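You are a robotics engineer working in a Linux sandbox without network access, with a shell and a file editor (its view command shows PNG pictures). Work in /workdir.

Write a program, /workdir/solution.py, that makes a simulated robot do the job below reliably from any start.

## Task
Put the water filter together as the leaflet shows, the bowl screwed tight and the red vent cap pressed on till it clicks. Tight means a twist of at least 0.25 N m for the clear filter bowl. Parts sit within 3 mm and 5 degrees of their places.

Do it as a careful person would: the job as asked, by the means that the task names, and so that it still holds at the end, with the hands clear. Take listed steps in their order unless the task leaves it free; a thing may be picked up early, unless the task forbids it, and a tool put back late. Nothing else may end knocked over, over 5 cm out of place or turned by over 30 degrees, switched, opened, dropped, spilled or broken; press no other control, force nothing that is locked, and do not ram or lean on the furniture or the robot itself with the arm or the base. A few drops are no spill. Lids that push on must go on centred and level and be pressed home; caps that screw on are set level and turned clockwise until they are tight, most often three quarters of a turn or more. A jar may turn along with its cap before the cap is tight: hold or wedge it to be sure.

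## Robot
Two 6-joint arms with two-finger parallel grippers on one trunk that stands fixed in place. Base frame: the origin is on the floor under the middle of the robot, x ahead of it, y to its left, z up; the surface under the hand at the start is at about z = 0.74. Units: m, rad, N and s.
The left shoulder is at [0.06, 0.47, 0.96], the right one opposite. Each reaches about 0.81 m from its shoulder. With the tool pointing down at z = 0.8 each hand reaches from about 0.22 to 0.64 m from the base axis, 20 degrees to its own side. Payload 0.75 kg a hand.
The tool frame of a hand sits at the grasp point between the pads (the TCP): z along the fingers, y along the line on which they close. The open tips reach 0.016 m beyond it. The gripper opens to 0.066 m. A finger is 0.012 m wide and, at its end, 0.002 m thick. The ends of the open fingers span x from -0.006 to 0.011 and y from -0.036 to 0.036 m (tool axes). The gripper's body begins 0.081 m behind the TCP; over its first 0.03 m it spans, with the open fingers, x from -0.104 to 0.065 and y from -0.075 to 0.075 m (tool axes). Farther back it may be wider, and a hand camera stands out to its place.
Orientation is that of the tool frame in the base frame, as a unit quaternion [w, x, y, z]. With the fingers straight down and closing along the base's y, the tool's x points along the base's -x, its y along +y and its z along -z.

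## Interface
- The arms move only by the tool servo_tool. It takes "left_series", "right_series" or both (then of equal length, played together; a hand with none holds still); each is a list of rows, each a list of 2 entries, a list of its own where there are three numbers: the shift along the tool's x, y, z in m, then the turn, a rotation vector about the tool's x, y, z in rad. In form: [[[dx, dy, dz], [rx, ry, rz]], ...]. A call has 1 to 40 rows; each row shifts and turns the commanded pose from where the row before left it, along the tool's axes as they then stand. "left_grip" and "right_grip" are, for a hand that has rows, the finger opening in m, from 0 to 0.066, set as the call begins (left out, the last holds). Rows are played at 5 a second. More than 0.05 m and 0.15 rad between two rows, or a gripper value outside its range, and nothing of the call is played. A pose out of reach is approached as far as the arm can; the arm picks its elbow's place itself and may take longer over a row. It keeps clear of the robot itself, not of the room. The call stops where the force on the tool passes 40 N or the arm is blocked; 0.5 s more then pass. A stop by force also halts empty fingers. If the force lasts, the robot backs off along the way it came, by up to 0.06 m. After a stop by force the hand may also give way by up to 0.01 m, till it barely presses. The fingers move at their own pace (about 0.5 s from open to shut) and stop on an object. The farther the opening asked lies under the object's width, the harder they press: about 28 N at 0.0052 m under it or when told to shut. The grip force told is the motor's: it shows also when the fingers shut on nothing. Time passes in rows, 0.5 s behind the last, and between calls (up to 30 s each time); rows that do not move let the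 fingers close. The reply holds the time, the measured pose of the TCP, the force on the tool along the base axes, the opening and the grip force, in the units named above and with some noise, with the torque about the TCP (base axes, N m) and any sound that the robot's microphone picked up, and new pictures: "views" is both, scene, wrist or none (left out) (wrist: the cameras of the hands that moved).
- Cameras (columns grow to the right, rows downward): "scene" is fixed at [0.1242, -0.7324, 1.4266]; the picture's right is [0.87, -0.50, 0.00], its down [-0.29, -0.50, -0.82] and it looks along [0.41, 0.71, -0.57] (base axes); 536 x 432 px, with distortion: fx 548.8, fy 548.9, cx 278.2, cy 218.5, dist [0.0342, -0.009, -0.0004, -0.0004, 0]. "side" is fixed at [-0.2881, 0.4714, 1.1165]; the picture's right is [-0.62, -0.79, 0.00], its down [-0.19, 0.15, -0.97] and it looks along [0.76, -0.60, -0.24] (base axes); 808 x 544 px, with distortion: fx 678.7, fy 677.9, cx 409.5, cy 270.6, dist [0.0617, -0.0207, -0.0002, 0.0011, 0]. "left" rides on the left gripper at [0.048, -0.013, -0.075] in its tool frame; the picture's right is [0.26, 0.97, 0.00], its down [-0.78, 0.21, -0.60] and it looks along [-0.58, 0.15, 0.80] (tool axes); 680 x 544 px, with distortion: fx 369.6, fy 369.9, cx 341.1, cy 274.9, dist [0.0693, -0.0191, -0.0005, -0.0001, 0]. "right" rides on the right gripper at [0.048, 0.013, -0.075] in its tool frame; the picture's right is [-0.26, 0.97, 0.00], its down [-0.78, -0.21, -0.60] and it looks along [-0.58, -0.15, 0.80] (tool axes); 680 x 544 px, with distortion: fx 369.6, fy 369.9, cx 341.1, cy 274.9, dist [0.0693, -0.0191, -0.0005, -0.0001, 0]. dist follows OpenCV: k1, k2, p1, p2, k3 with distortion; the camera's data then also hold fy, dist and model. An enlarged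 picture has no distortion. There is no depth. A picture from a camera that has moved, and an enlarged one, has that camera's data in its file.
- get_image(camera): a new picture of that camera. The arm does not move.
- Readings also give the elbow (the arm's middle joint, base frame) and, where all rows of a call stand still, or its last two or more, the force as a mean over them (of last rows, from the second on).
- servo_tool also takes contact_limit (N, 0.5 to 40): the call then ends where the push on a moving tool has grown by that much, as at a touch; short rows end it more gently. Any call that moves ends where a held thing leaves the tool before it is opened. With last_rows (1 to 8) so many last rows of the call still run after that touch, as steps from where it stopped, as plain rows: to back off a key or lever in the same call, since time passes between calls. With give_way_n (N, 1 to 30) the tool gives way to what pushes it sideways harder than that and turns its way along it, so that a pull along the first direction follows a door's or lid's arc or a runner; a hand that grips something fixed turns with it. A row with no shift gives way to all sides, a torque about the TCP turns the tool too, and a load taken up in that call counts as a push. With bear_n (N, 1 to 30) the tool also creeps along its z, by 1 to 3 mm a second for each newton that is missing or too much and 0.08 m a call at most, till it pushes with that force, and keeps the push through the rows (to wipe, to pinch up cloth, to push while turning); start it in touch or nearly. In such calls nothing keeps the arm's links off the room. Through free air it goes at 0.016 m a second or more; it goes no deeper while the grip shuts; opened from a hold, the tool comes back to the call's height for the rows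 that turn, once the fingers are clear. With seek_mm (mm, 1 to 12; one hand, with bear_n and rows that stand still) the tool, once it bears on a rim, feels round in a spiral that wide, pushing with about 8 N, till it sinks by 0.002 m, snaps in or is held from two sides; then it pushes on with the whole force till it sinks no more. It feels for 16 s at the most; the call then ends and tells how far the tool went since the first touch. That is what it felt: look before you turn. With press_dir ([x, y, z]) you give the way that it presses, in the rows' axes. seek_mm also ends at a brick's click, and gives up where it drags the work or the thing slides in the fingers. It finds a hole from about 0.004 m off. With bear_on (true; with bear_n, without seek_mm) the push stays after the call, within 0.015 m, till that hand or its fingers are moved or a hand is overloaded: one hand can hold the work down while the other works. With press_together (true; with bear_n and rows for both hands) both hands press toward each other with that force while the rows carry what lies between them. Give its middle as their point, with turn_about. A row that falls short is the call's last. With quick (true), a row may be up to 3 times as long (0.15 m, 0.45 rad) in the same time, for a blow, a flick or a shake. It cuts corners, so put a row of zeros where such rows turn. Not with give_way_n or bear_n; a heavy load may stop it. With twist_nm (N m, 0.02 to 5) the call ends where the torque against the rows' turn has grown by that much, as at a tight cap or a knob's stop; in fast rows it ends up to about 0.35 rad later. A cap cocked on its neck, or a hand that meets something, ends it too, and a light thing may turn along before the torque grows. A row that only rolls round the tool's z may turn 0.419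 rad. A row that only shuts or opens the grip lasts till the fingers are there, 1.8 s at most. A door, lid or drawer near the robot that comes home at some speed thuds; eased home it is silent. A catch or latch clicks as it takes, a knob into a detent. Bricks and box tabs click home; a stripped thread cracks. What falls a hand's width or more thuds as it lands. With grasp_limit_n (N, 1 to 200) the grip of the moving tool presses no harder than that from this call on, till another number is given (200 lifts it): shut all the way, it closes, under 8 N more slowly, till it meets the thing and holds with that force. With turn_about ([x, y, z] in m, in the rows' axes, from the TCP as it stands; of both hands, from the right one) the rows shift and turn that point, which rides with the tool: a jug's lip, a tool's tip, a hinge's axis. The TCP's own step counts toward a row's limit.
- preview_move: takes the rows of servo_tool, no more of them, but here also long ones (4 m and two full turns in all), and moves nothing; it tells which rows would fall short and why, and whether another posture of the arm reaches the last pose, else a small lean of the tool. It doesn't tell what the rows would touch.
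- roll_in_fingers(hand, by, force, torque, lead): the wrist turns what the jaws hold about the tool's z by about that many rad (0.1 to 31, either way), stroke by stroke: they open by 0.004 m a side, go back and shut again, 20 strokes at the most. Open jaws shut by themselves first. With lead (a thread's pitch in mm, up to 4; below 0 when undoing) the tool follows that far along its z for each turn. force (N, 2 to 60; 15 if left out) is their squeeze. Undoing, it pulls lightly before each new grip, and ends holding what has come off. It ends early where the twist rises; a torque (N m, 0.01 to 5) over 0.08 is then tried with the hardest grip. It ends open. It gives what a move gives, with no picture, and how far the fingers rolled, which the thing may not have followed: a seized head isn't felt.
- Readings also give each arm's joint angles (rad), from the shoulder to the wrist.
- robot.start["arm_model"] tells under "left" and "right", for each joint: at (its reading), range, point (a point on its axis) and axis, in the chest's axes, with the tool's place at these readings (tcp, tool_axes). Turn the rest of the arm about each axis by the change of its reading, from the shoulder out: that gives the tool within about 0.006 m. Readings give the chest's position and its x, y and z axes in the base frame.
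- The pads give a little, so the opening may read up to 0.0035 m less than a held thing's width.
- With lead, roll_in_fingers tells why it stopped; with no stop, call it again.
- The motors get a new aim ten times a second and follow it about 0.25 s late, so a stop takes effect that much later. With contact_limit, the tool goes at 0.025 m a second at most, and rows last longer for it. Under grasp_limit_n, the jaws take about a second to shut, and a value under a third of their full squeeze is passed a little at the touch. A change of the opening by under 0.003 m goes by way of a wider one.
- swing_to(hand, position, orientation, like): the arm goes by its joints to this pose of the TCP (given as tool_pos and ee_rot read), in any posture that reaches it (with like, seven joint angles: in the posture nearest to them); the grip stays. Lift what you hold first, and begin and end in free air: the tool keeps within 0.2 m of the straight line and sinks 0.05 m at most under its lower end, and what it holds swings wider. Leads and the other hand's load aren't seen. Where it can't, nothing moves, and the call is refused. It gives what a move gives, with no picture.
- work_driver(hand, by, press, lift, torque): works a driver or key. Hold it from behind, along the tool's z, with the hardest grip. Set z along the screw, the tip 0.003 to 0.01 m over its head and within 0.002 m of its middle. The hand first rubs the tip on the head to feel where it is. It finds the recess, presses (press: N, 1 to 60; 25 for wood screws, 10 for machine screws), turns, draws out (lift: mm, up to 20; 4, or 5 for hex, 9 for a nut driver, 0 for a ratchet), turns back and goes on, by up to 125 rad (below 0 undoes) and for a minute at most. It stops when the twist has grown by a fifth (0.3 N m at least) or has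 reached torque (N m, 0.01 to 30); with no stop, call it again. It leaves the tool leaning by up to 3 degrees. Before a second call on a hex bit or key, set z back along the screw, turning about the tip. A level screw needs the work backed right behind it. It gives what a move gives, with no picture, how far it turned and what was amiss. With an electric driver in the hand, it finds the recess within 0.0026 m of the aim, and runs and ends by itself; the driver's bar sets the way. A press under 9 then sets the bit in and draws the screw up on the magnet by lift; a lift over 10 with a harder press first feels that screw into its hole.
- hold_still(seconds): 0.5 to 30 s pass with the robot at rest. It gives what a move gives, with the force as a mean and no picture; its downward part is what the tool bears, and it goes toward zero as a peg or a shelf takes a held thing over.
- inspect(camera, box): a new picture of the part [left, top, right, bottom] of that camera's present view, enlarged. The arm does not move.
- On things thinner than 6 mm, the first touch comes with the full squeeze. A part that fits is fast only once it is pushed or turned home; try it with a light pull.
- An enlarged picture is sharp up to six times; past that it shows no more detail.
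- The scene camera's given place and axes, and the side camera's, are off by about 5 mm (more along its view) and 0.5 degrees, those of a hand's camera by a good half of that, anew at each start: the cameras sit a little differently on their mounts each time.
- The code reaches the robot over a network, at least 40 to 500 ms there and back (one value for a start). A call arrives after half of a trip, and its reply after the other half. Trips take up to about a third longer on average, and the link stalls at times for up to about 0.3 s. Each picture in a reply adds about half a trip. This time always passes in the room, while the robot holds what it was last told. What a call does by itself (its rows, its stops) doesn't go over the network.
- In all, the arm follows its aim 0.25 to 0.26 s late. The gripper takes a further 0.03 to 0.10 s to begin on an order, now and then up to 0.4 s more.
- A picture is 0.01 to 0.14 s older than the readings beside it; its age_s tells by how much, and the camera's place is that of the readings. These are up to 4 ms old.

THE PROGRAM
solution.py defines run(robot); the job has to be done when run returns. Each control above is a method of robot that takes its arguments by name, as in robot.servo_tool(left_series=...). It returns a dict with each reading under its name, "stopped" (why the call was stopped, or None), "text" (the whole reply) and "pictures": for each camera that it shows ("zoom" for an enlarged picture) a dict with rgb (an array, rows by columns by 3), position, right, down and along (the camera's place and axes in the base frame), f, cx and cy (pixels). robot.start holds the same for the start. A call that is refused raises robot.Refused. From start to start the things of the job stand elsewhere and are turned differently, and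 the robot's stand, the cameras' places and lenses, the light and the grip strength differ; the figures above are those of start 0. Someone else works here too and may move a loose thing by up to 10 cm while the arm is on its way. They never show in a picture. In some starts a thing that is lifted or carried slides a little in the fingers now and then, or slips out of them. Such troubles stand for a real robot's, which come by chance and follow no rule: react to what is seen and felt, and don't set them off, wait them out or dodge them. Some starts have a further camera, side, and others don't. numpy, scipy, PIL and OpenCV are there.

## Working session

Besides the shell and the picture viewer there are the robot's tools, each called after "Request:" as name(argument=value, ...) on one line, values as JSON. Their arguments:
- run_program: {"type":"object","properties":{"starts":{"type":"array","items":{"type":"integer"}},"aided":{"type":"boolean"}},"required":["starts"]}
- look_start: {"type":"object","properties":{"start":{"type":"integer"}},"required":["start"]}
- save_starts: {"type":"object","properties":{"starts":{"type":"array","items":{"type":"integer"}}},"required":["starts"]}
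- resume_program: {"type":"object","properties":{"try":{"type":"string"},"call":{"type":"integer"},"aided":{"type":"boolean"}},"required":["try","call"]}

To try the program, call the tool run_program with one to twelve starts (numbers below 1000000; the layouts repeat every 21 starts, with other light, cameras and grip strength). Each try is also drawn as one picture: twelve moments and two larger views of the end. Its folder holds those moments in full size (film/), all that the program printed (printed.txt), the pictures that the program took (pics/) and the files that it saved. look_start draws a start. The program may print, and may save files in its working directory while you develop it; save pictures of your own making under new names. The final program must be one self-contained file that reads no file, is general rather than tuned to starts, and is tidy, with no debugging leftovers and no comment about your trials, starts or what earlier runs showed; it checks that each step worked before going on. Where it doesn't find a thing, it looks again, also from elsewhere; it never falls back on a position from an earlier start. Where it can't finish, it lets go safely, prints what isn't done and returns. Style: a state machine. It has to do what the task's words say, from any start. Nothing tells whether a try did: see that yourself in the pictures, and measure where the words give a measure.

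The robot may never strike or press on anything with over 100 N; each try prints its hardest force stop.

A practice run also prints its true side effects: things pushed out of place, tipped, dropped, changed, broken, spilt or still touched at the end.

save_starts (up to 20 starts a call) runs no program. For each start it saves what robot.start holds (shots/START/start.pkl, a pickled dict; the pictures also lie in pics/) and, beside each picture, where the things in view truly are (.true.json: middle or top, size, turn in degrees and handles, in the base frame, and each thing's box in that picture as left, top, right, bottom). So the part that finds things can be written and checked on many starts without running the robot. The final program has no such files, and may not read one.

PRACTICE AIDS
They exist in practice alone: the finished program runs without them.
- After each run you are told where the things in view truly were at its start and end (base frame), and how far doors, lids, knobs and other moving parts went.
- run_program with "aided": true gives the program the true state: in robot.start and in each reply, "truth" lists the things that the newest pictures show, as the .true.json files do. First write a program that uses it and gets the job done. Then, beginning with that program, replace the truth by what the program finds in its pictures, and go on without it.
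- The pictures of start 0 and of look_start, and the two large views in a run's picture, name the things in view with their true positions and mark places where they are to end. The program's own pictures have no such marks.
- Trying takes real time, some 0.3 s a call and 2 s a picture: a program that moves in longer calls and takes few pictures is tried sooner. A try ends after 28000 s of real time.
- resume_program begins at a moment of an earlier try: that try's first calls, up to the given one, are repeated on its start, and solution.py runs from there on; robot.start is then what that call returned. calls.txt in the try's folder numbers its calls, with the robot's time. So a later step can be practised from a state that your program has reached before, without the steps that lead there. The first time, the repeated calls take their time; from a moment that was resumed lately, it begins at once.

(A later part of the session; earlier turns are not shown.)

```bash
cd /workdir && cat src/3_scene.py
```

```text
# ---------------------------------------------------------------- what is where

ON_TABLE = np.array([0.001, 0.001, 1e-4, 0.008, 0.008, 0.0001])
IN_HAND = np.array([0.04, 0.04, 1e-4, 0.001, 0.001, 0.001])
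ASKEW = np.array([0.15, 0.15, 1e-4, 0.004, 0.004, 0.004])
ON_HEAD = np.array([0.003, 0.003, 1e-4, 0.0003, 0.0003, 0.0004])
FIT_NOISE = np.array([0.002, 0.002, 0.002, 0.00015, 0.00015, 0.00015])
SIZE_DOUBT = {"ring": 0.04, "cap": 0.02}
CAMERA_SHAKE = np.array([0.0008, 0.0008, 0.0008, 0.0002, 0.0002, 0.0002])


class Scene:
    """One Gaussian estimate of the things' poses and of the errors of the arms and cameras.

    Each block of six numbers is a small rotation and shift, or six joint offsets.
    """

    def __init__(self, arms):
        self.arms = arms
        sigmas = {}
        for hand in HANDS:
            sigmas[hand, "base"] = [0.010] * 3 + [0.006] * 3
            sigmas[hand, "joints"] = [0.012] * 3 + [0.03] * 3
            sigmas[hand, "mount"] = [0.015] * 3 + [0.003] * 3
            sigmas[hand, "fingers"] = [0.004] * 3 + [0.002, 0.002, 0.003]
        for camera in ("scene", "side"):
            sigmas[camera, "mount"] = [0.007] * 3 + [0.004, 0.004, 0.008]
        for name in SHAPES:
            sigmas[name] = ON_TABLE
        sigmas["shake"] = CAMERA_SHAKE
        self.blocks = {key: np.arange(6 * i, 6 * i + 6) for i, key in enumerate(sigmas)}
        self.state = np.zeros(6 * len(sigmas))
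        self.covariance = np.diag(np.concatenate(list(sigmas.values())) ** 2)
        self.anchors = {}
        self.mishaps = []
        self.shaken_view = None

    def put(self, name, frame, sigma, parent=None):
        """Start a thing's estimate afresh: in the room, on another thing or in a hand."""
        self.anchors[name] = parent, frame
        self.reset(name, sigma)

    def reset(self, key, sigma):
        index = self.blocks[key]
        self.state[index] = 0.0
        self.covariance[index, :] = self.covariance[:, index] = 0.0
        self.covariance[index, index] = np.square(sigma)

    def copy(self):
        other = copy.copy(self)
        other.state, other.covariance, other.anchors = self.state.copy(), self.covariance.copy(), dict(self.anchors)
        return other

    def forget(self, name):
        self.anchors.pop(name, None)

    def loosen(self, key, sigma):
        index = self.blocks[key]
        self.covariance[index, index] += np.square(sigma)

    def parent(self, name):
        return self.anchors[name][0]

    def local(self, name):
        return self.anchors[name][1] @ nudge(self.state[self.blocks[name]])

    def arm_error(self, hand, joints, state):
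        error = about(np.array([0.5, 0.0, 0.8]), turn(state[self.blocks[hand, "base"]][:3]))
        error[:3, 3] += state[self.blocks[hand, "base"]][3:]
        _, points, axes = self.arms[hand].chain(joints)
        for point, axis, offset in zip(points, axes, state[self.blocks[hand, "joints"]]):
            error = error @ about(point, turn(axis * offset))
        return error

    def camera_pose(self, view, state=None):
        state = self.state if state is None else state
        mounted = view.read_pose @ nudge(state[self.blocks[view.camera, "mount"]]) @ nudge(state[self.blocks["shake"]])
        if view.camera in HANDS:
            return self.arm_error(view.camera, view.joints, state) @ mounted
        return mounted

    def tool_error(self, hand, state):
        camera = self.arms[hand].camera
        return (camera @ nudge(state[self.blocks[hand, "mount"]]) @ inverse(camera)
                @ nudge(state[self.blocks[hand, "fingers"]]))

    def pose_of(self, name, state=None):
        """The true pose of a thing, or of a hand's tool."""
        state = self.state if state is None else state
        if name in HANDS:
            arm = self.arms[name]
            return self.arm_error(name, arm.joints, state) @ arm.tool @ self.tool_error(name, state)
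        parent, frame = self.anchors[name]
        frame = frame @ nudge(state[self.blocks[name]])
        return frame if parent is None else self.pose_of(parent, state) @ frame

    def tool_at(self, hand, joints):
        return self.arm_error(hand, joints, self.state) @ self.arms[hand].chain(joints)[0] @ self.tool_error(hand, self.state)

    def reading_for(self, hand, goal, near):
        """The joint angles that read so when the tool is truly at the goal, or None."""
        joints = near
        tool_error = inverse(self.tool_error(hand, self.state))
        for _ in range(3):
            joints = self.arms[hand].solve(inverse(self.arm_error(hand, joints, self.state)) @ goal @ tool_error, near)
        return joints

    def relative(self, view, name, state):
        """The pose of a thing in the frame of the camera that took the view."""
        hand = view.camera
        if hand in HANDS and (name == hand or (name not in HANDS and self.parent(name) == hand)):
            tool = inverse(self.arms[hand].camera) @ nudge(state[self.blocks[hand, "fingers"]])
            return tool if name == hand else tool @ self.anchors[name][1] @ nudge(state[self.blocks[name]])
        return inverse(self.camera_pose(view, state)) @ self.pose_of(name, state)

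    def involved(self, view, name):
        owners = {view.camera, "shake"}
        while name is not None:
            owners.add(name)
            name = None if name in HANDS else self.parent(name)
        return np.concatenate([index for key, index in self.blocks.items() if key in owners or key[0] in owners])

    def finger_masks(self, view):
        if view.camera not in HANDS:
            return []
        tool = self.relative(view, view.camera, self.state)
        gap = self.arms[view.camera].opening
        return [hull(apply(tool, finger(side, gap, True)))[1] for side in (-1, 1)]

    def surroundings(self, view, name):
        bodies = {other: SHAPES[other].pieces for other in self.anchors if other != name}
        bodies.update({hand: hand_pieces(hand, round(self.arms[hand].opening / MM)) for hand in HANDS if hand != view.camera})
        others = []
        for other, pieces in bodies.items():
            frame = self.relative(view, other, self.state)
            others += [(piece, frame) for piece in pieces if apply(frame, piece.points)[:, 2].min() > 0.005]
        return others

    def measure(self, view, name, pieces=None):
        """Fit a thing's outline in a view. Returns the fit, and what accept() needs, or None."""
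        if view is not self.shaken_view:
            self.reset("shake", CAMERA_SHAKE)
            self.shaken_view = view
        index = self.involved(view, name)
        placed = self.relative(view, name, self.state)
        back = inverse(placed)

        def moved(values):
            state = self.state.copy()
            state[index] = values
            step = back @ self.relative(view, name, state)
            skew = (step - step.T) / 2
            return np.array([skew[2, 1], skew[0, 2], skew[1, 0], *step[:3, 3]])

        pieces = pieces or (BOWL_ON_HEAD if (name, self.parent(name)) == ("bowl", "head") else SHAPES[name].pieces)
        others, masks = [], []
        if name not in HANDS:
            others, masks = self.surroundings(view, name), self.finger_masks(view)
        if not trace(view, pieces, placed, others, masks):
            return None
        link = slopes(moved, self.state[index])[1]
        prior = link @ self.covariance[np.ix_(index, index)] @ link.T + np.diag(FIT_NOISE ** 2)
        if name not in HANDS and self.parent(name) in HANDS:
            depth = SIZE_DOUBT.get(name, 0.01) * back[:3, 3]
            prior[3:, 3:] += np.outer(depth, depth)
        fit = fit_outline(view, lambda frame: trace(view, pieces, frame, others, masks), placed, prior)
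        return fit and (fit, self.covariance[:, index] @ link.T @ np.linalg.inv(prior), prior)

    def accept(self, fit, gain, prior):
        self.state += gain @ fit.change
        self.covariance -= gain @ (prior - fit.covariance) @ gain.T
        self.covariance = (self.covariance + self.covariance.T) / 2

    def observe(self, view, name, pieces=None, surprise=5.5):
        """Take in a view of a thing, if its outline is there as expected. Returns the share of it that is, or zero."""
        result = self.measure(view, name, pieces)
        support = 0.35 if name in HANDS else 0.45 if name == "cap" else 0.55
        if result and result[0].support >= support and result[0].count >= 14 and result[0].surprise < surprise:
            self.accept(*result)
            return result[0].support
        return 0.0

    def track(self, view, name, slack):
        """Take in a view of a thing that may have moved by about the slack since it was last seen."""
        if self.observe(view, name, surprise=3.5):
            return True
        before = self.covariance.copy()
        self.loosen(name, slack)
        if self.observe(view, name):
            return True
        self.covariance = before
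        return False

    def recognise(self, views, name, frames, sigma, parent):
        """Find a thing near one of several poses, and take it in there. If none fits, nothing changes."""
        best = 0.0, None
        for frame in frames:
            trial = self.copy()
            trial.put(name, frame, sigma, parent)
            score = sum(max(trial.observe(view, name) - 0.45, 0.0) for view in views)
            best = max(best, (score, trial), key=lambda option: option[0])
        if best[0] < 0.15:
            return False
        vars(self).update(vars(best[1]))
        return True

    def observe_fingers(self, view):
        tips = [Piece(finger(side, self.arms[view.camera].opening, False), "black") for side in (-1, 1)]
        return self.observe(view, view.camera, tips)


def probe_points(name, places, eye):
    """For a thing stood at each place: points that show its colour, and points just clear of it."""
    shape = SHAPES[name]
    toward = (eye - places) * [1, 1, 0]
    toward /= np.linalg.norm(toward, axis=1, keepdims=True) + 1e-9
    r, h = shape.radius / MM, shape.height / MM

    def arc(radius, height, first, last, count):
        return [(radius * np.cos(a), radius * np.sin(a), height) for a in np.linspace(first, last, count) * DEG]

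    if name == "head":
        inner = arc(33, 26, 0, 330, 12) + arc(33, 8, -60, 60, 3) + arc(20, 48, -90, 90, 5)
        outer = arc(80, 0, -75, 75, 6) + arc(75, 30, 90, 270, 8)
    elif name == "ring":
        inner = arc(27.6, 4, 0, 340, 18)
        outer = arc(39, 0, -75, 75, 6) + arc(39, 8, 105, 255, 6) + arc(12, 4, 0, 300, 6)
    elif name == "bowl":
        inner = arc(29.5, 7, -70, 70, 9)
        outer = arc(38, 0, -90, 90, 7) + arc(29, 32, -50, 50, 5)
    else:
        inner = arc(0.7 * r, 0.2 * h, -90, 90, 5) + arc(0.7 * r, 0.85 * h, 0, 300, 6)
        outer = arc(r + 7, 0, -90, 90, 5) + arc(r + 7, h, 90, 270, 5)
    axes = np.stack([toward, np.cross(UP, toward), np.broadcast_to(UP, toward.shape)], 1)
    return [places[:, None] + MM * np.array(points) @ axes for points in (inner, outer)]


def own_colour(scene, view, name):
    """Where a view shows a thing's colour, other than on the fingers, the leaflet or the head."""
    image = view.colour_map(SHAPES[name].colour).copy()
    covers = scene.finger_masks(view)
    for other in {"leaflet", "head"} & set(scene.anchors) - {name}:
        if other == "leaflet" or name == "bowl":
            frame = scene.relative(view, other, scene.state)
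            covers += [hull(apply(frame, piece.points))[1] for piece in SHAPES[other].pieces]
    for polygon in covers:
        corners = view.pixels(np.column_stack([polygon, np.ones(len(polygon))]))
        cv2.fillConvexPoly(image, corners.clip(-30000, 30000).astype(np.int32), 0.0)
    return image


def likely_places(scene, view, name):
    """The places on the table where a view most looks like the thing standing upright."""
    image = own_colour(scene, view, name)
    camera = scene.camera_pose(view)
    places = table_grid(0.006 if name == "head" else 0.0035)
    places = places[view.contains(view.pixels(apply(inverse(camera), places)))]
    if not len(places):
        return []
    scores = []
    for some in np.array_split(places, len(places) // 10000 + 1):
        inner, outer = (view.pixels(apply(inverse(camera), points)) for points in probe_points(name, some, camera[:3, 3]))
        scores.append((sample(image, inner) * view.contains(inner)).mean(1) - sample(image, outer).mean(1))
    score = np.concatenate(scores)
    found = []
    while len(found) < 4 and score.max() > 0.3:
        found.append((float(score.max()), places[score.argmax()]))
        score[np.linalg.norm(places - found[-1][1], axis=1) < 0.03] = 0.0
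    return found


def stands_free(scene, name, place):
    """Whether a thing could stand at a place, given the leaflet and the head."""
    if "leaflet" in scene.anchors:
        x, y, _ = apply(inverse(scene.pose_of("leaflet")), place)
        if x > 0 and abs(y) < LEAFLET_WIDTH / 2:
            return False
    if name != "head" and "head" in scene.anchors:
        return norm(place - scene.pose_of("head")[:3, 3]) > 0.03 + SHAPES[name].radius
    return True


def find_upright(scene, views, name):
    """Look for a thing anywhere on the table, and take it into the scene if its outline fits."""
    scene.forget(name)
    trials = []
    for view in views:
        for score, place in likely_places(scene, view, name):
            if not stands_free(scene, name, place):
                continue
            for yaw in np.arange(-75, 90, 30) * DEG if name == "head" else [0.0]:
                sigma = np.array([1e-4, 1e-4, 0.25, 0.006, 0.006, 1e-4]) if name == "head" else ON_TABLE * [1, 1, 1, 0.4, 0.4, 1]
                scene.put(name, pose(turn(yaw * UP), place), sigma)
                result = scene.measure(view, name)
                if result and result[0].support > 0.55 and result[0].count >= 14:
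                    trials.append((result[0].support + score, view, scene.local(name), sigma))
                scene.forget(name)
    if not trials:
        return False
    _, view, frame, sigma = max(trials, key=lambda trial: trial[0])
    scene.put(name, frame, sigma)
    result = scene.measure(view, name)
    scene.put(name, frame @ nudge(result[0].change * [0, 0, 1, 1, 1, 0]), sigma * [1, 1, 0.3, 6, 6, 1])
    if not scene.observe(view, name):
        scene.forget(name)
    return name in scene.anchors


def fallen_guesses(scene, view, name):
    """Poses in which a part, on the table or on the assembly, would make a patch of its colour in a view."""
    shape = SHAPES[name]
    camera, head = scene.camera_pose(view), scene.pose_of("head")[:3, 3]
    patches = cv2.morphologyEx(np.uint8(own_colour(scene, view, name) > 0.5), cv2.MORPH_CLOSE, np.ones((5, 5)))
    stances = [(0.0, 0.0)] + [(azimuth, 25 if name == "ring" else 90) for azimuth in range(0, 360, 20)]
    for box in cv2.connectedComponentsWithStats(patches)[2][1:]:
        line = camera[:3, :3] @ view.direction(box[:2] + box[2:4] / 2 - 0.5)
        for level, (azimuth, tip) in product([0.0, BLOCK_TOP] + [BOWL_TOP] * (name == "cap"), stances):
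            frame = resting(name, (TABLE_Z + level) * UP, azimuth * DEG, tip * DEG)
            middle = apply(frame, shape.pieces[0].points.mean(0))
            depth = (middle[2] - camera[2, 3]) / line[2]
            place = camera[:3, 3] + depth * line
            if not 1.2 < box[2:4].max() * depth / view.focal[0] / shape.radius < 4.5:
                continue
            if norm((place - head)[:2]) < (0.06 if level else 0.7):
                yield shifted(frame, place - middle)


def find_fallen(scene, views, name):
    """Look for a part that may lie in any way, and take it into the scene if its outline fits."""
    scene.forget(name)
    frames = [frame for view in views for frame in fallen_guesses(scene, view, name)]
    if not frames:
        return False
    scores = np.zeros(len(frames))
    for view in views:
        back = inverse(scene.camera_pose(view))
        for points, image in ((SHAPES[name].pieces[0].points[::5], own_colour(scene, view, name)),
                              (skin(name)[::3], -view.colour_map("table"))):
            pixels = view.pixels(np.array([apply(back @ frame, points) for frame in frames]))
            scores += (sample(image, pixels) * view.contains(pixels)).mean(1)
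    return scene.recognise(views, name, [frames[i] for i in np.argsort(-scores)[:12]], ASKEW, None)


def seems_reversed(scene, views, name):
    """Whether a part is the other way round than noted: a cartridge has rings on top, the cap a hollow beneath."""
    shape = SHAPES[name]
    radii = np.linspace(0, 7, 20) if name == "cap" else np.linspace(10, 19.5, 20)
    evidence = 0.0
    for view, at_top in product(views, (False, True)):
        frame = scene.relative(view, name, scene.state)
        face = apply(frame, lathe([(radius, at_top * shape.height / MM) for radius in radii], 12)).reshape(20, 12, 3)
        facing = unit(face.mean((0, 1))) @ frame[:3, 2] * (-1 if at_top else 1)
        pixels = view.pixels(face)
        if facing > 0.3 and view.contains(pixels).all() and sample(view.colour_map(shape.colour), pixels).mean() > 0.3:
            mottling = np.median(np.log(sample(view.rgb, pixels) + 6).std(0).max(-1))
            evidence += facing * (ramp(mottling, 0.06, 0.18) - 0.5) * (1 if at_top == (name == "cap") else -1)
    return evidence > 0


def find_leaflet(scene, views):
    """Place the leaflet so that paper gives way to table at its foot and sides, in all views."""
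    across = np.linspace(-0.2, 0.2, 15)
    slope = np.array([LEAFLET_LEAN, 0, SHAPES["leaflet"].height])
    face = np.array([share * slope + [0, y, 0] for share in (0.02, 0.05, 0.2, 0.5, 0.9) for y in across])
    sides = (-0.222, 0.222, -0.235, 0.235)
    clear = np.array([[x, y, 0] for x in (-0.008, -0.02) for y in across]
                     + [share * slope + [0, y, 0] for share in (0.0, 0.05, 0.1, 0.2) for y in sides])
    images = [view.colour_map("table") - (1 - view.colour_map("table")) * view.colour_map("paper") for view in views]

    def scores(options):
        cos, sin = np.cos(options[:, 2:]), np.sin(options[:, 2:])
        total = np.zeros(len(options))
        for points, sign in ((face, -1), (clear, 1)):
            x, y, z = points.T
            room = np.stack([options[:, :1] + cos * x - sin * y, options[:, 1:2] + sin * x + cos * y,
                             np.broadcast_to(TABLE_Z + z, (len(options), len(z)))], -1)
            for view, image in zip(views, images):
                pixels = view.pixels(apply(inverse(scene.camera_pose(view)), room))
                total += sign * (sample(image, pixels) * view.contains(pixels)).mean(1)
        return total

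    def lattice(*axes):
        return np.stack(np.meshgrid(*axes), -1).reshape(-1, 3)

    options = lattice(np.arange(0.42, 0.8, 0.015), np.arange(-0.5, 0.51, 0.04), np.arange(-72, 73, 6) * DEG)
    for count, size in ((40, 0.6), (8, 0.3), (1, 0.15)):
        steps = np.linspace(-size, size, 5)
        best = options[np.argsort(-scores(options))[:count]]
        options = (best[:, None] + lattice(0.015 * steps, 0.04 * steps, 6 * DEG * steps)).reshape(-1, 3)
    x, y, yaw = options[scores(options).argmax()]
    scene.put("leaflet", pose(turn(yaw * UP), [x, y, TABLE_Z]), ON_TABLE)
```

```bash
cd /workdir && cat src/2_vision.py; cat src/debug.py
```

```text
# ---------------------------------------------------------------- pictures

TABLE_TINT = np.array([0.07, 0.0, -0.13])
WORK_AREA = (0.19, 0.80, -0.56, 0.56)


def sample(image, pixels):
    grid = np.ascontiguousarray(pixels.reshape(len(pixels), -1, 2), np.float32)
    values = cv2.remap(image, grid, None, cv2.INTER_LINEAR, borderMode=cv2.BORDER_REPLICATE)
    return values.reshape(pixels.shape[:-1] + image.shape[2:])


def table_grid(step, area=WORK_AREA):
    x, y = np.meshgrid(np.arange(area[0], area[1], step), np.arange(area[2], area[3], step), indexing="ij")
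    return np.column_stack([x.ravel(), y.ravel(), np.full(x.size, TABLE_Z)])


def tint(rgb):
    """Red and blue against green, as logarithms."""
    logs = np.log(np.maximum(rgb, 0.0) + 6.0)
    return logs[..., 0] - logs[..., 1], logs[..., 2] - logs[..., 1]


def balanced(raw, cast):
    """A picture with a colour cast taken out. A burnt-out channel counts as at least as strong as in the table's colour."""
    rgb = raw * np.exp(-cast)
    return (rgb + ramp(raw, 238, 250) * np.maximum(raw[..., 1:2] * np.exp(TABLE_TINT) - rgb, 0.0)).astype(np.float32)


class View:
    """A picture with its camera. The camera's colour cast is told from the table, once enough of that is in sight."""

    def __init__(self, camera, picture, joints=None, cast=None):
        self.camera, self.joints = camera, joints
        raw = np.asarray(picture["rgb"], np.float32)
        self.size = np.array(raw.shape[1::-1])
        u, _, vt = np.linalg.svd(np.column_stack([picture[key] for key in ("right", "down", "along")]))
        self.read_pose = pose(u @ vt, picture["position"])
        self.focal = np.array([picture["f"], picture.get("fy", picture["f"])], float)
        self.centre = np.array([picture["cx"], picture["cy"]], float)
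        self.dist = np.asarray(picture.get("dist", np.zeros(5)), float)
        self.cast = self.table_cast(raw) if cast is None else cast
        self.rgb = raw if self.cast is None else balanced(raw, self.cast)
        self.white = max(float(np.percentile(self.rgb[::4, ::4].max(2), 80)), 60.0)
        self.maps = {}

    def table_cast(self, raw):
        """Where a channel burns out on much of the table, its true strength shows in the rest."""
        pixels = self.pixels(apply(inverse(self.read_pose), table_grid(0.007, (0.28, 0.58, -0.4, 0.4))))
        colours = sample(raw, pixels)[self.contains(pixels)]
        if len(colours) < 400:
            return None
        colours = colours[colours[:, 1] >= 0.55 * np.percentile(colours[:, 1], 85)]
        ratios = np.log((colours + 1) / (colours[:, 1:2] + 1))
        burnt = ((colours > 245) & (colours[:, 1:2] < 215)).mean(0)
        return np.array([np.quantile(ratio, 0.5 + 0.48 * share) for ratio, share in zip(ratios.T, burnt)]) - TABLE_TINT

    def pixels(self, points):
        """Project points that are given in the camera's frame."""
        depth = np.maximum(points[..., 2], 0.005)
        x, y = points[..., 0] / depth, points[..., 1] / depth
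        k1, k2, p1, p2, k3 = self.dist
        r2 = np.minimum(x * x + y * y, 2.0)
        scale = 1 + r2 * (k1 + r2 * (k2 + r2 * k3))
        u = x * scale + 2 * p1 * x * y + p2 * (r2 + 2 * x * x)
        v = y * scale + p1 * (r2 + 2 * y * y) + 2 * p2 * x * y
        return np.stack([u, v], -1) * self.focal + self.centre

    def direction(self, pixel):
        """The line of sight through a pixel, in the camera's frame, with a depth of one."""
        line = np.array([0.0, 0.0, 1.0])
        for _ in range(5):
            line[:2] += (pixel - self.pixels(line)) / self.focal
        return line

    def contains(self, pixels, margin=0.0):
        return ((pixels >= margin) & (pixels <= self.size - 1 - margin)).all(-1)

    def likeness(self, colour, rgb):
        red, blue = tint(rgb)
        light = rgb.max(-1) / self.white
        if colour == "blue":
            return ramp(blue - 0.5 * red, 0.17, 0.31)
        if colour == "yellow":
            return ramp(-blue, 0.35, 0.6) * ramp(red, -0.05, 0.1) * ramp(-red, -0.7, -0.5)
        if colour == "green":
            return ramp(-red - np.maximum(blue, 0), 0.1, 0.25) * ramp(-blue, -0.1, 0.0)
        if colour == "red":
            return ramp(red, 0.36, 0.58) * ramp(blue, -0.7, -0.5)
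        if colour == "table":
            return ramp(-np.hypot(red - TABLE_TINT[0], blue - TABLE_TINT[2]), -0.095, -0.05)
        if colour == "paper":
            return ramp(-np.hypot(red, blue), -0.25, -0.15) * ramp(light, 0.45, 0.65)
        grey = ramp(-np.hypot(red, blue), -0.45, -0.3)
        if colour == "black":
            return ramp(-light, -0.42, -0.3) * grey
        return ramp(light, 0.35, 0.5) * grey

    def colour_map(self, colour):
        if colour not in self.maps:
            smooth = cv2.GaussianBlur(self.rgb, (0, 0), 2.0 if colour in ("table", "paper") else 0.6)
            self.maps[colour] = self.likeness(colour, smooth).astype(np.float32)
        return self.maps[colour]


@dataclass
class Outline:
    """Samples along the visible outline of a piece, with outward normals and the width of printed stripes."""
    colour: str
    points: np.ndarray
    pixels: np.ndarray
    normals: np.ndarray
    stripe: float


def hull(points):
    """The convex outline of points in a camera's frame: their order, and their directions."""
    flat = points[:, :2] / np.maximum(points[:, 2:], 0.005)
    order = cv2.convexHull((flat * 1000).astype(np.float32), returnPoints=False)[:, 0]
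    return order, flat[order]


def depth_within(polygon, flat):
    edge = np.roll(polygon, -1, 0) - polygon
    length = np.linalg.norm(edge, axis=1)
    real = length > 1e-6
    inward = np.column_stack([-edge[real, 1], edge[real, 0]]) / length[real, None]
    return (flat @ inward.T - (polygon[real] * inward).sum(1)).min(1)


def trace_piece(view, piece, placed):
    order, flat = hull(apply(placed, piece.points))
    order, flat = np.append(order, order[0]), np.vstack([flat, flat[:1]])
    along = np.append(0, np.cumsum(np.linalg.norm(np.diff(flat, axis=0), axis=1))) * view.focal[0]
    count = int(np.clip(along[-1] / 4.0, 30, 300))
    at = (np.arange(count) + 0.5) * along[-1] / count
    index = np.searchsorted(along, at) - 1
    share = (at - along[index]) / (along[index + 1] - along[index])
    step = piece.points[order[index + 1]] - piece.points[order[index]]
    points = piece.points[order[index]] + share[:, None] * step
    pixels = view.pixels(apply(placed, points))
    tangent = view.pixels(apply(placed, points + 0.01 * step)) - pixels
    tangent /= np.linalg.norm(tangent, axis=1, keepdims=True) + 1e-12
    return points, pixels, tangent[:, ::-1] * ([-1, 1] if piece.hole else [1, -1])


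def trace(view, pieces, placed, others=(), masks=()):
    """The visible outlines of pieces. Others are (piece, pose) pairs that may hide them; masks always do."""
    around = [(piece, placed) for piece in pieces] + list(others)
    hulls = [hull(apply(frame, piece.points))[1] for piece, frame in around]
    outlines = []
    for piece in pieces:
        if piece.colour is None or apply(placed, piece.points)[:, 2].min() < 0.01:
            continue
        points, pixels, normals = trace_piece(view, piece, placed)
        seen = apply(placed, points)
        flat = seen[:, :2] / seen[:, 2:]
        keep = view.contains(pixels, 5)
        for mask in masks:
            keep &= depth_within(mask, flat) * view.focal[0] < -3
        for (other, frame), polygon in zip(around, hulls):
            own = other in pieces
            if other is piece or not keep.any():
                continue
            inside = depth_within(polygon, flat) * view.focal[0]
            if other.hole:
                if piece.hole and own:
                    keep &= inside > 0
            elif other.colour == piece.colour and not (own and piece.hole):
                keep &= inside < -2
            elif other.planes is not None and (own or other.colour != "glass") and (inside > 0).any():
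                back = inverse(frame)
                keep &= ~other.hides(back[:3, 3], apply(back, seen))
        if keep.sum() >= 3:
            stripe = 2 * MM * view.focal[0] / seen[:, 2].mean() if piece.colour in ("yellow", "green") else 0.0
            outlines.append(Outline(piece.colour, points[keep], pixels[keep], normals[keep], stripe))
    return outlines


def find_edges(view, outline, reach):
    """For each sample, how far along its normal the colour ends, and how clearly."""
    step = max(0.5, reach / 16)
    stripe = int(outline.stripe / step / 2)
    span = int(reach / step) + int(np.ceil(4.0 / step)) + 2 * stripe + 1
    offsets = np.arange(-span, span + 1) * step
    normals = outline.normals[:, None, None]
    grid = (outline.pixels[:, None, None] + offsets[:, None, None] * normals
            + np.array([-1.3, 0, 1.3])[:, None] * normals[..., ::-1] * [1, -1])
    kernel = cv2.getGaussianKernel(9, max(0.7 / step, 0.6))
    profile = cv2.sepFilter2D(sample(view.rgb, grid).mean(2), -1, kernel, np.ones(1), borderType=cv2.BORDER_REPLICATE)
    slope = np.linalg.norm(np.gradient(profile, axis=1), axis=2) / step
    gap = max(round(2.5 / step), 1)
    if outline.colour == "glass":
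        red, blue = tint(profile)
        quality = ramp(np.roll(blue - red, gap, 1) - np.roll(blue - red, -gap, 1), 0.005, 0.04) * slope / (slope + 2)
        quality *= 1 - np.roll(view.likeness("blue", profile), gap, 1)
    elif outline.colour == "steel":
        quality = slope / (slope + 8)
    else:
        like = maximum_filter1d(view.likeness(outline.colour, profile), 2 * stripe + 1, axis=1)
        beyond = np.roll(like, -gap - stripe, 1) * (0.4 if outline.colour == "white" else 1.0)
        quality = np.roll(like, gap + stripe, 1) * (1 - beyond) * slope / (slope + 4)
    quality *= (slope >= np.roll(slope, 1, 1)) & (slope > np.roll(slope, -1, 1)) & (np.abs(offsets) <= reach)
    best = (quality * np.exp(-0.7 * (offsets / reach) ** 2)).argmax(1).clip(1, len(offsets) - 2)
    rows = np.arange(len(best))
    before, peak, after = (slope[rows, best + k] for k in (-1, 0, 1))
    fraction = 0.5 * (before - after) / np.minimum(before - 2 * peak + after, -1e-6)
    weight = quality[rows, best]
    return offsets[best] + step * fraction.clip(-0.5, 0.5), np.where(weight > 0.2, weight, 0.0)


def best_shift(view, outlines, reach):
    """The shift in the picture that lays the outlines best round their colours."""
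    steps = np.linspace(-reach, reach, 2 * int(min(reach / 1.5, 25)) + 1)
    shifts = np.stack(np.meshgrid(steps, steps), -1).reshape(-1, 1, 2)
    gap = max(steps[1] - steps[0], 2.0)
    score = -0.5 * np.linalg.norm(shifts[:, 0], axis=1) / reach
    for outline in outlines:
        if outline.colour not in ("white", "glass", "steel"):
            image = view.colour_map(outline.colour)
            inner = sample(image, outline.pixels - gap * outline.normals + shifts)
            outer = sample(image, outline.pixels + gap * outline.normals + shifts)
            score += (inner * (1 - outer)).sum(1)
    return shifts[score.argmax(), 0]


@dataclass
class Fit:
    change: np.ndarray
    covariance: np.ndarray
    support: float
    count: int
    surprise: float


def slopes(function, at):
    value = function(at)
    return value, np.stack([(function(at + 1e-6 * e) - value) / 1e-6 for e in np.eye(len(at))], -1)


def fit_outline(view, outlines_at, placed, prior):
    """Refine a body's pose in the camera's frame. The change and its prior are in the body's frame."""
    change = np.zeros(6)
    outlines = outlines_at(placed)
    if sum(len(o.points) for o in outlines) < 12:
        return None
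    points = np.concatenate([o.points for o in outlines])
    _, motion = slopes(lambda c: view.pixels(apply(placed @ nudge(c), points)), change)
    mean = motion.mean(0)
    spread = np.sqrt(np.trace(mean @ prior @ mean.T))
    if spread > 2.5:
        shift = best_shift(view, outlines, min(3 * spread + 3, 150))
        change = prior @ mean.T @ np.linalg.solve(mean @ prior @ mean.T + np.eye(2), shift)
    widest = np.sqrt(np.einsum("nij,jk,nik->n", motion, prior, motion).max())
    size = np.ptp(np.concatenate([o.pixels for o in outlines]), axis=0).max()
    first = np.clip(min(2.5 * widest, 0.15 * size), 3, 30)
    information = np.linalg.inv(prior)
    for reach in np.append(np.geomspace(first, 2.5, 3 + int(first / 5)), 2.5):
        outlines = outlines_at(placed @ nudge(change))
        if not outlines:
            return None
        points, pixels, normals = (np.concatenate([getattr(o, key) for o in outlines])
                                   for key in ("points", "pixels", "normals"))
        offset, weight = np.concatenate([find_edges(view, o, reach) for o in outlines], axis=1)
        edges = pixels + offset[:, None] * normals
        miss, jacobian = slopes(lambda c: ((view.pixels(apply(placed @ nudge(c), points)) - edges) * normals).sum(1), change)
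        step = np.zeros(6)
        for scale in np.geomspace(reach, max(reach / 3, 1.0), 6):
            trust = weight / (1 + ((miss + jacobian @ step) / scale) ** 2) ** 2 / scale ** 2
            total = jacobian.T @ (jacobian * trust[:, None]) + information
            step = -np.linalg.solve(total, jacobian.T @ (trust * miss) + information @ change)
        change = change + step
    good = (weight > 0) & (np.abs(miss + jacobian @ step) < 1.3)
    plain = np.concatenate([np.full(len(o.points), o.colour not in ("glass", "steel")) for o in outlines])
    counted = good | plain if plain.sum() >= 12 else np.ones(len(good), bool)
    return Fit(change, np.linalg.inv(total), good.sum() / counted.sum(), int(good.sum()),
               float(np.sqrt(change @ information @ change)))


# ================================================================ DEV LAYER
import pickle, time
np.set_printoptions(precision=4, suppress=True, linewidth=200)
DBG = dict(n=0, robot=None, calls=0, clock=0, truth={}, draw=True, log=[])
TKEY = dict(ring='black', yellow='yellow', green='green', bowl='clear', cap='red')


_print = print


def say(*a):
    with open('log.txt', 'a') as f: _print('[%3d %5.1f]' % (DBG['calls'], DBG['clock']), *a, file=f)


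def print(*a):
    say('PRINT', *a)
    if not str(a[0]).startswith('Fitted'): _print('[%d]' % DBG['calls'], *a, flush=True)


class Spy:
    def __init__(self, robot):
        self._r = robot; self.start = robot.start; self.Refused = robot.Refused; self._note(robot.start)

    def _note(self, reply):
        DBG['clock'] = reply.get('clock', DBG['clock'])
        for t in reply.get('truth') or []:
            if isinstance(t, dict): DBG['truth'][t['name'].split()[0]] = dict(t, call=DBG['calls'])

    def __getattr__(self, name):
        f = getattr(self._r, name)
        def call(**kw):
            r = f(**kw); DBG['calls'] += 1; self._note(r); DBG['last'] = r
            extra = [l for l in r['text'].split('\n') if not l.startswith(('clock', 'left_', 'right_', 'chest', 'truth', 'left joints allow', 'right joints allow', 'stops so far'))]
            if name not in ('get_image', 'inspect') and (r['stopped'] or any(extra)): say('   !!', name, [l[:110] for l in extra])
            return r
        return call


_read = Arm.read


def read(self, reply):
    _read(self, reply); self.squeeze = reply[self.hand + "_grip_force"]; self.force = np.array(reply[self.hand + "_force"]); self.torque = np.array(reply[self.hand + "_wrist_torque"])


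Arm.read = read
_recognise = Scene.recognise


def recognise(self, views, name, *a):
    DBG['quiet'] = True; t = time.process_time()
    try: ok = _recognise(self, views, name, *a)
    finally: DBG['quiet'] = False
    say('   recognise', name, ok, 'cpu %.1f' % (time.process_time() - t))
    for v in views: self.copy().observe(v, name)
    return ok


Scene.recognise = recognise
_measure, _accept, _observe = Scene.measure, Scene.accept, Scene.observe


def dbg_draw(scene, view, name, pieces, before, ok, text):
    im = view.rgb.astype(np.uint8)[:, :, ::-1].copy()
    pieces = pieces or (BOWL_ON_HEAD if (name, scene.parent(name)) == ('bowl', 'head') else SHAPES[name].pieces)
    others, masks = ([], []) if name in HANDS else (scene.surroundings(view, name), scene.finger_masks(view))
    pts = []
    for frame, col in ((before, (0, 160, 255)), (scene.relative(view, name, scene.state), (0, 255, 0) if ok else (0, 0, 255))):
        for o in trace(view, pieces, frame, others, masks):
            for p in o.pixels[::2]: cv2.circle(im, (int(p[0] * 8), int(p[1] * 8)), 6, col, -1, cv2.LINE_AA, 3); pts.append(p)
    if not pts: return
    if view.camera in HANDS: im = im[::-1, ::-1].copy()
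    cv2.putText(im, text, (4, 16), 0, .5, (255, 255, 255), 3); cv2.putText(im, text, (4, 16), 0, .5, (0, 0, 0), 1)
    DBG['n'] += 1
    cv2.imwrite('d%03d_%03d_%s_%s.jpg' % (DBG['calls'], DBG['n'], view.camera, name), im, [1, 85])


def observe(self, view, name, *a, **kw):
    before = self.relative(view, name, self.state); got = []
    def spy(s, *b, **k):
        r = _measure(s, *b, **k); got.append(r); return r
    Scene.measure = spy
    try: ok = _observe(self, view, name, *a, **kw)
    finally: Scene.measure = _measure
    if got and got[0] and not DBG.get('quiet'):
        f = got[0][0]
        text = '%s %s%s %s sup %.2f n %d sur %.1f d(mm) %s rot %.1f' % (name, view.camera, '*' if not view.dist.any() else '', 'ok' if ok else 'NO', f.support, f.count, f.surprise, np.round(f.change[3:] / MM, 1), norm(f.change[:2]) / DEG)
        say('     obs', text)
        if DBG['draw']: dbg_draw(self, view, name, kw.get('pieces') or (a[0] if len(a) > 0 else None), before, ok, text)
    return ok


Scene.observe = observe


def report(cell, name):
    P = cell.scene.pose_of(name); c = apply(P, np.array([0, 0, SHAPES[name].height / 2])); t = DBG['truth'].get(TKEY.get(name))
    s = '%s est %s tilt %.1f' % (name, np.round(c / MM, 1), tilt_of(P) / DEG)
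    if 'head' in cell.scene.anchors and name != 'head': s += ' foot-head %s' % np.round((P[:3, 3] - cell.scene.pose_of('head')[:3, 3]) / MM, 1)
    if t: s += ' | true(%d) %s tilt %s yaw %s' % (t['call'], np.round(np.array(t['centre']) / MM), t['tilt'], t['yaw'])
    say('  >>', s)


_move = Cell.move


def move(self, hand, *goals, **kw):
    r = _move(self, hand, *goals, **kw); goal = goals[-1]; T = self.scene.pose_of(hand); arm = self.arms[hand]
    say('   mv', hand, 'to', np.round(goal[:3, 3] / MM), 'err', np.round((T[:3, 3] - goal[:3, 3]) / MM, 1), 'deg', np.round(turn_vector(T[:3, :3] @ goal[:3, :3].T) / DEG, 1),
        'b', np.round(arm.bias / MM, 1), 'F', np.round(arm.force).astype(int), 'M', np.round(arm.torque, 2), 'op %.1f/%.0f' % (arm.opening / MM, arm.squeeze))
    return r


Cell.move = move
_travel = Cell.travel


def travel(self, hand, goal, *a, **kw):
    t = time.process_time(); r = _travel(self, hand, goal, *a, **kw); T = self.scene.pose_of(hand); arm = self.arms[hand]
    say('   travel', hand, 'q', np.round(arm.joints, 2), 'op %.1f' % (arm.opening / MM), 'cpu %.1f' % (time.process_time() - t))
    return r


Cell.travel = travel
_push = Arm.push


def push(self, force, **kw):
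    before = self.tool; r = _push(self, force, **kw)
    if force: say('   push', force, 'moved', np.round((self.tool - before)[:3, 3] / MM, 1), 'deg', np.round(turn_vector(self.tool[:3, :3] @ before[:3, :3].T) / DEG, 1), 'F', self.force, 'M', self.torque)
    return r


Arm.push = push
_fit_outline = fit_outline


def measure(self, view, name, pieces=None, *a, **kw):
    r = _measure0(self, view, name, pieces, *a, **kw)
    if r and name not in HANDS and not pieces:
        DBG['log'].append(('fit', DBG['calls'], view.camera, float(view.rgb[::3, ::3].sum(dtype=float)), view.cast, name, self.relative(view, name, self.state), r[2],
                           {o: self.relative(view, o, self.state) for o in self.anchors if o != name}, self.finger_masks(view), r[0].support, r[0].change))
    return r


_measure0 = _measure; _measure = Scene.measure = measure
_run = globals().get('run')


def _state(n):
    f = getattr(Job, n)
    def g(self, *a, **k):
        p = self.plan; t = time.process_time()
        if n in STATES:
            say('STATE', n, p.name, p.hand, ('cost %.1f lean %d side %d az %d %d spot %s' % (p.cost, round(p.lean / DEG), p.side, p.pick_azimuth / DEG, p.place_azimuth / DEG, p.spot)) if n == 'approach' else '')
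            keep(self.cell, '%03d_%s' % (DBG['calls'], n), job={k: vars(v) if isinstance(v, Plan) else v for k, v in vars(self).items() if k not in ('cell', 'scene', 'begin')}, state=n)
        try: r = f(self, *a, **k)
        except Trouble as e:
            if n in STATES: say('TROUBLE in', n, e)
            raise
        if n in ('see_load', 'seen_at', 'approach', 'review') and p.name in self.scene.anchors: report(self.cell, p.name)
        if n == 'take_in':
            for o in self.to_do:
                if o in self.scene.anchors: report(self.cell, o)
            say('missing', r, 'cpu %.1f' % (time.process_time() - t))
        if n == 'turn_bowl': say('turned', round(self.turned / DEG, 1), 'short %.1f twist %.2f' % (r / DEG, r / self.arm.give()), 'M', self.arm.torque, 'F', self.arm.force, 'op %.1f' % (self.arm.opening / MM))
        if n == 'reach_round_bowl': p = self.plan; say('strokes', p.hand, 'lean', round(p.lean / DEG, 1), 'az', round(p.pick_azimuth / DEG), round(p.place_azimuth / DEG), 'q', np.round(self.arm.joints, 2))
        if n == 'choose': say('cpu %.1f' % (time.process_time() - t))
        return r
    g.__name__ = n; setattr(Job, n, g)


import re as _re
_JOB_SRC = open('/workdir/src/7_job.py').read()
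STATES = [n for n, f in vars(Job).items() if callable(f) and n not in ('run', '__init__') and (_re.search(r'return [^\n]*self\.%s\b(?!\()|: self\.%s\b(?!\()|, self\.%s\)|= self\.%s\b(?!\()' % (n, n, n, n), _JOB_SRC) or n in ('begin', 'give_up'))]
for _n in STATES + ['see_load', 'seen_at', 'take_in', 'turn_bowl', 'reach_round_bowl']: _state(_n)


def resume(robot, path, state=None):
    cell, extra = restore(robot, path); job = Job.__new__(Job); job.twist = 0.0; job.taken = None; job.pickup = np.zeros(3); vars(job).update(extra['job']); job.plan = Plan(**job.plan); job.cell, job.scene = cell, cell.scene
    if job.taken is None and job.plan.name in job.scene.anchors: job.taken = job.scene.local(job.plan.name)
    job.begin = getattr(job, state or extra['state'])
    return job


def keep(cell, tag, **extra):
    d = dict(scene={k: v for k, v in vars(cell.scene).items() if k not in ('arms', 'shaken_view')}, casts=cell.casts, first=[{k: v for k, v in vars(w).items() if k not in ('rgb', 'maps')} for w in cell.first_views], arms={h: {k: v for k, v in vars(a).items() if k != 'robot'} for h, a in cell.arms.items()},
             extra={k: vars(v) if isinstance(v, Plan) else v for k, v in extra.items()}, calls=DBG['calls'])
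    pickle.dump(d, open('keep_%s.pkl' % tag, 'wb'))


def restore(robot, path):
    d = pickle.load(open(path, 'rb')); cell = Cell.__new__(Cell); cell.robot = robot; cell.casts = d['casts']; cell.arms = {}; cell.sounds = d['arms']['left']['sounds']
    for h in HANDS: a = cell.arms[h] = Arm.__new__(Arm); vars(a).update(d['arms'][h]); a.robot = robot; a.sounds = cell.sounds
    cell.scene = Scene.__new__(Scene); cell.scene.mishaps = []; vars(cell.scene).update(d['scene']); cell.scene.arms = cell.arms; DBG['calls'] = d['calls']; cell.scene.shaken_view = None
    cell.first_views = [View.__new__(View) for w in d['first']]
    for v, w in zip(cell.first_views, d['first']): vars(v).update(w)
    return cell, d['extra']


def run(robot):
    try: (globals().get('experiment') or _run)(Spy(robot))
    finally: pickle.dump(DBG['log'], open('log.pkl', 'wb'))
```

```bash
cd /workdir && cat e23.py lib.py t21.py e22.py; cat build.sh v.sh; ls runs | tail -20
```

```text
def snapshot(job, tag, name):
    cell = job.cell
    for hand in HANDS: cell.park(hand)
    views = cell.look_all()
    t = DBG['truth'].get(TKEY[name])
    print('DROP', tag, name, 'call', t['call'] - DBG['calls'], np.round(np.array(t['centre']) / MM), 'tilt', t['tilt'], 'yaw', t['yaw'], 'rel', np.round((np.array(t['centre']) - job.above_head(0.0)) / MM))
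    keep(cell, 'drop_%s_%s' % (tag, name), views=[{k: (v.astype(np.float16) if k == 'rgb' else v) for k, v in vars(w).items() if k != 'maps'} for w in views], truth=DBG['truth'], name=name)
    return views, t


def experiment(robot):
    DBG['draw'] = False
    job = Job(robot); cell = job.cell; scene = job.scene
    job.begin()
    rng = np.random.default_rng(int(robot.start['left_tool_pos'][0] * 1e4) + int(robot.start['right_tool_pos'][0] * 1e4))
    n = 0
    for name in ('cap', 'green', 'yellow', 'ring', 'bowl'):
        for rep in range(2):
            if name not in scene.anchors: break
            job.plan = plan_direct(scene, name, scene.pose_of(name)[:3, 3])
            if job.plan.cost > 6: print('skip', name); break
            hand = job.plan.hand
            try:
                job.approach(); job.lift()
                mode = rng.random()
                top = 0.137 if name != 'cap' else 0.157
                goal = job.over_head(top + 0.014, 0.07)
                if mode < 0.25 and name != 'cap':
                    cell.travel(hand, goal); goal = job.over_head(top + 0.012)
                    goal = shifted(goal, np.append(rng.normal(0, 0.001, 2), 0))
                arm = job.arm; play = arm.play; share = rng.uniform(0.3, 1.0) if mode >= 0.25 else rng.uniform(0.6, 1.3)
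                def split(commands, **o):
                    k = max(int(share * (len(commands) - 3)), 1)
                    arm.play = play
                    play(commands[:k], **o)
                    say('release at', np.round((scene.pose_of(name)[:3, 3] - job.above_head(0.0)) / MM)); DBG['rel'] = np.round((scene.pose_of(name)[:3, 3] - job.above_head(0.0)) / MM)
                    return play(commands[k:] + commands[-1:], **{hand + '_grip': min(HOLDS[name].width + 0.012, WIDE_OPEN)})
                arm.play = split
                cell.travel(hand, goal)
                scene.forget(name); job.withdraw()
            except Trouble as e:
                print('trouble', e); job.arm.__dict__.pop('play', None); scene.forget(name); job.withdraw()
            job.arm.__dict__.pop('play', None)
            n += 1
            print('from', DBG.get('rel'))
            views, t = snapshot(job, '%d' % n, name)
            if t['tilt'] > 8 or abs(t['centre'][2] - TABLE_Z - SHAPES[name].height / 2) > 0.003 or not find_upright(scene, views, name): break
            for v in views: scene.observe(v, name)
from dev import *
import sys,time,os
exec(''.join(open(f).read() for f in sorted(glob.glob('src/[1-7]_*.py'))))
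TKEY = dict(ring='black', yellow='yellow', green='green', bowl='clear', cap='red')
def load(k):
    d=pickle.load(open(k,'rb')); arms={}
    for h in HANDS: a=arms[h]=Arm.__new__(Arm); vars(a).update(d['arms'][h])
    sc=Scene.__new__(Scene); vars(sc).update(d['scene']); sc.arms=arms; sc.shaken_view=None
    vs=[]
    for w in d['extra'].get('views',[]):
        v=View.__new__(View); vars(v).update(w); v.rgb=v.rgb.astype(np.float32); v.maps={}; vs.append(v)
    return sc,vs,d['extra']
def crop(sc,v,p,r,size=200):
    c=apply(inverse(sc.camera_pose(v)),np.array(p)); px=v.pixels(c); h=max(r*v.focal[0]/c[2],4)
    M=np.array([[size/2/h,0,size/2-px[0]*size/2/h],[0,size/2/h,size/2-px[1]*size/2/h]])
    return cv2.warpAffine(np.clip(v.rgb[...,::-1],0,255).astype(np.uint8),M,(size,size),flags=cv2.INTER_CUBIC),M
from lib import *
ims=[]
ks=sorted(glob.glob('runs/047*/keep_drop*'))[int(sys.argv[1])::2]
for k in ks:
    sc,vs,e=load(k); n=e['name']; t=e['truth'][TKEY[n]]
    t0=time.time(); ok=find_fallen(sc,vs,n); out=''
    if ok:
        P=sc.pose_of(n); c=apply(P,SHAPES[n].height/2*UP); rev=n not in('ring','bowl') and seems_reversed(sc,vs,n)
        out='err %s tilt %.0f az %.0f rev %s'%(np.round((c-t['centre'])/MM),tilt_of(P)/DEG,azimuth_of(P[:,2])/DEG,rev)
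    print(k[9:].replace('keep_drop_',''),np.round(t['centre'],2),'true tilt',t['tilt'],'yaw',t['yaw'],'|',ok,out,'%.1fs'%(time.time()-t0),flush=True)
def experiment(robot):
    Job.survey = lambda self: None
    resume(robot, '/workdir/runs/038_start6/keep_050_review.pkl').run()
#!/bin/sh
# ./build.sh        -> final solution.py ; ./build.sh dev [exp.py] -> with debug layer
cd /workdir; cat src/[1-9]_*.py > solution.py
[ "$1" = dev ] && cat src/debug.py $2 >> solution.py
python3 -m py_compile solution.py && wc -l solution.py
#!/bin/sh
# ./v.sh RUN [from to] : brief log, or the full one between two calls
f=$(ls -d /workdir/runs/$1* | tail -1)/log.txt
if [ -n "$2" ]; then awk -v a=$2 -v b=$3 '{ if (match($0,/^\[ *[0-9]+/)) n=substr($0,2,RLENGTH-1)+0; if (n>=a && n<=b) print }' $f | cut -c1-190
else grep -E "STATE (approach|fit|screw|search|set_down|recover|give|review)|TROUBLE|!!|push|prove_tight M|Not done|Traceback|Error" $f | cut -c1-170; fi
045_start1005
045_start1006
045_start1007
045_start1009
046_start2019
046_start2020
046_start2021
046_start2023
046_start2024
046_start2025
046_start2026
046_start2027
046_start2030
046_start2031
047_start1
047_start13
047_start3
047_start4
047_start8
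047_start9
```

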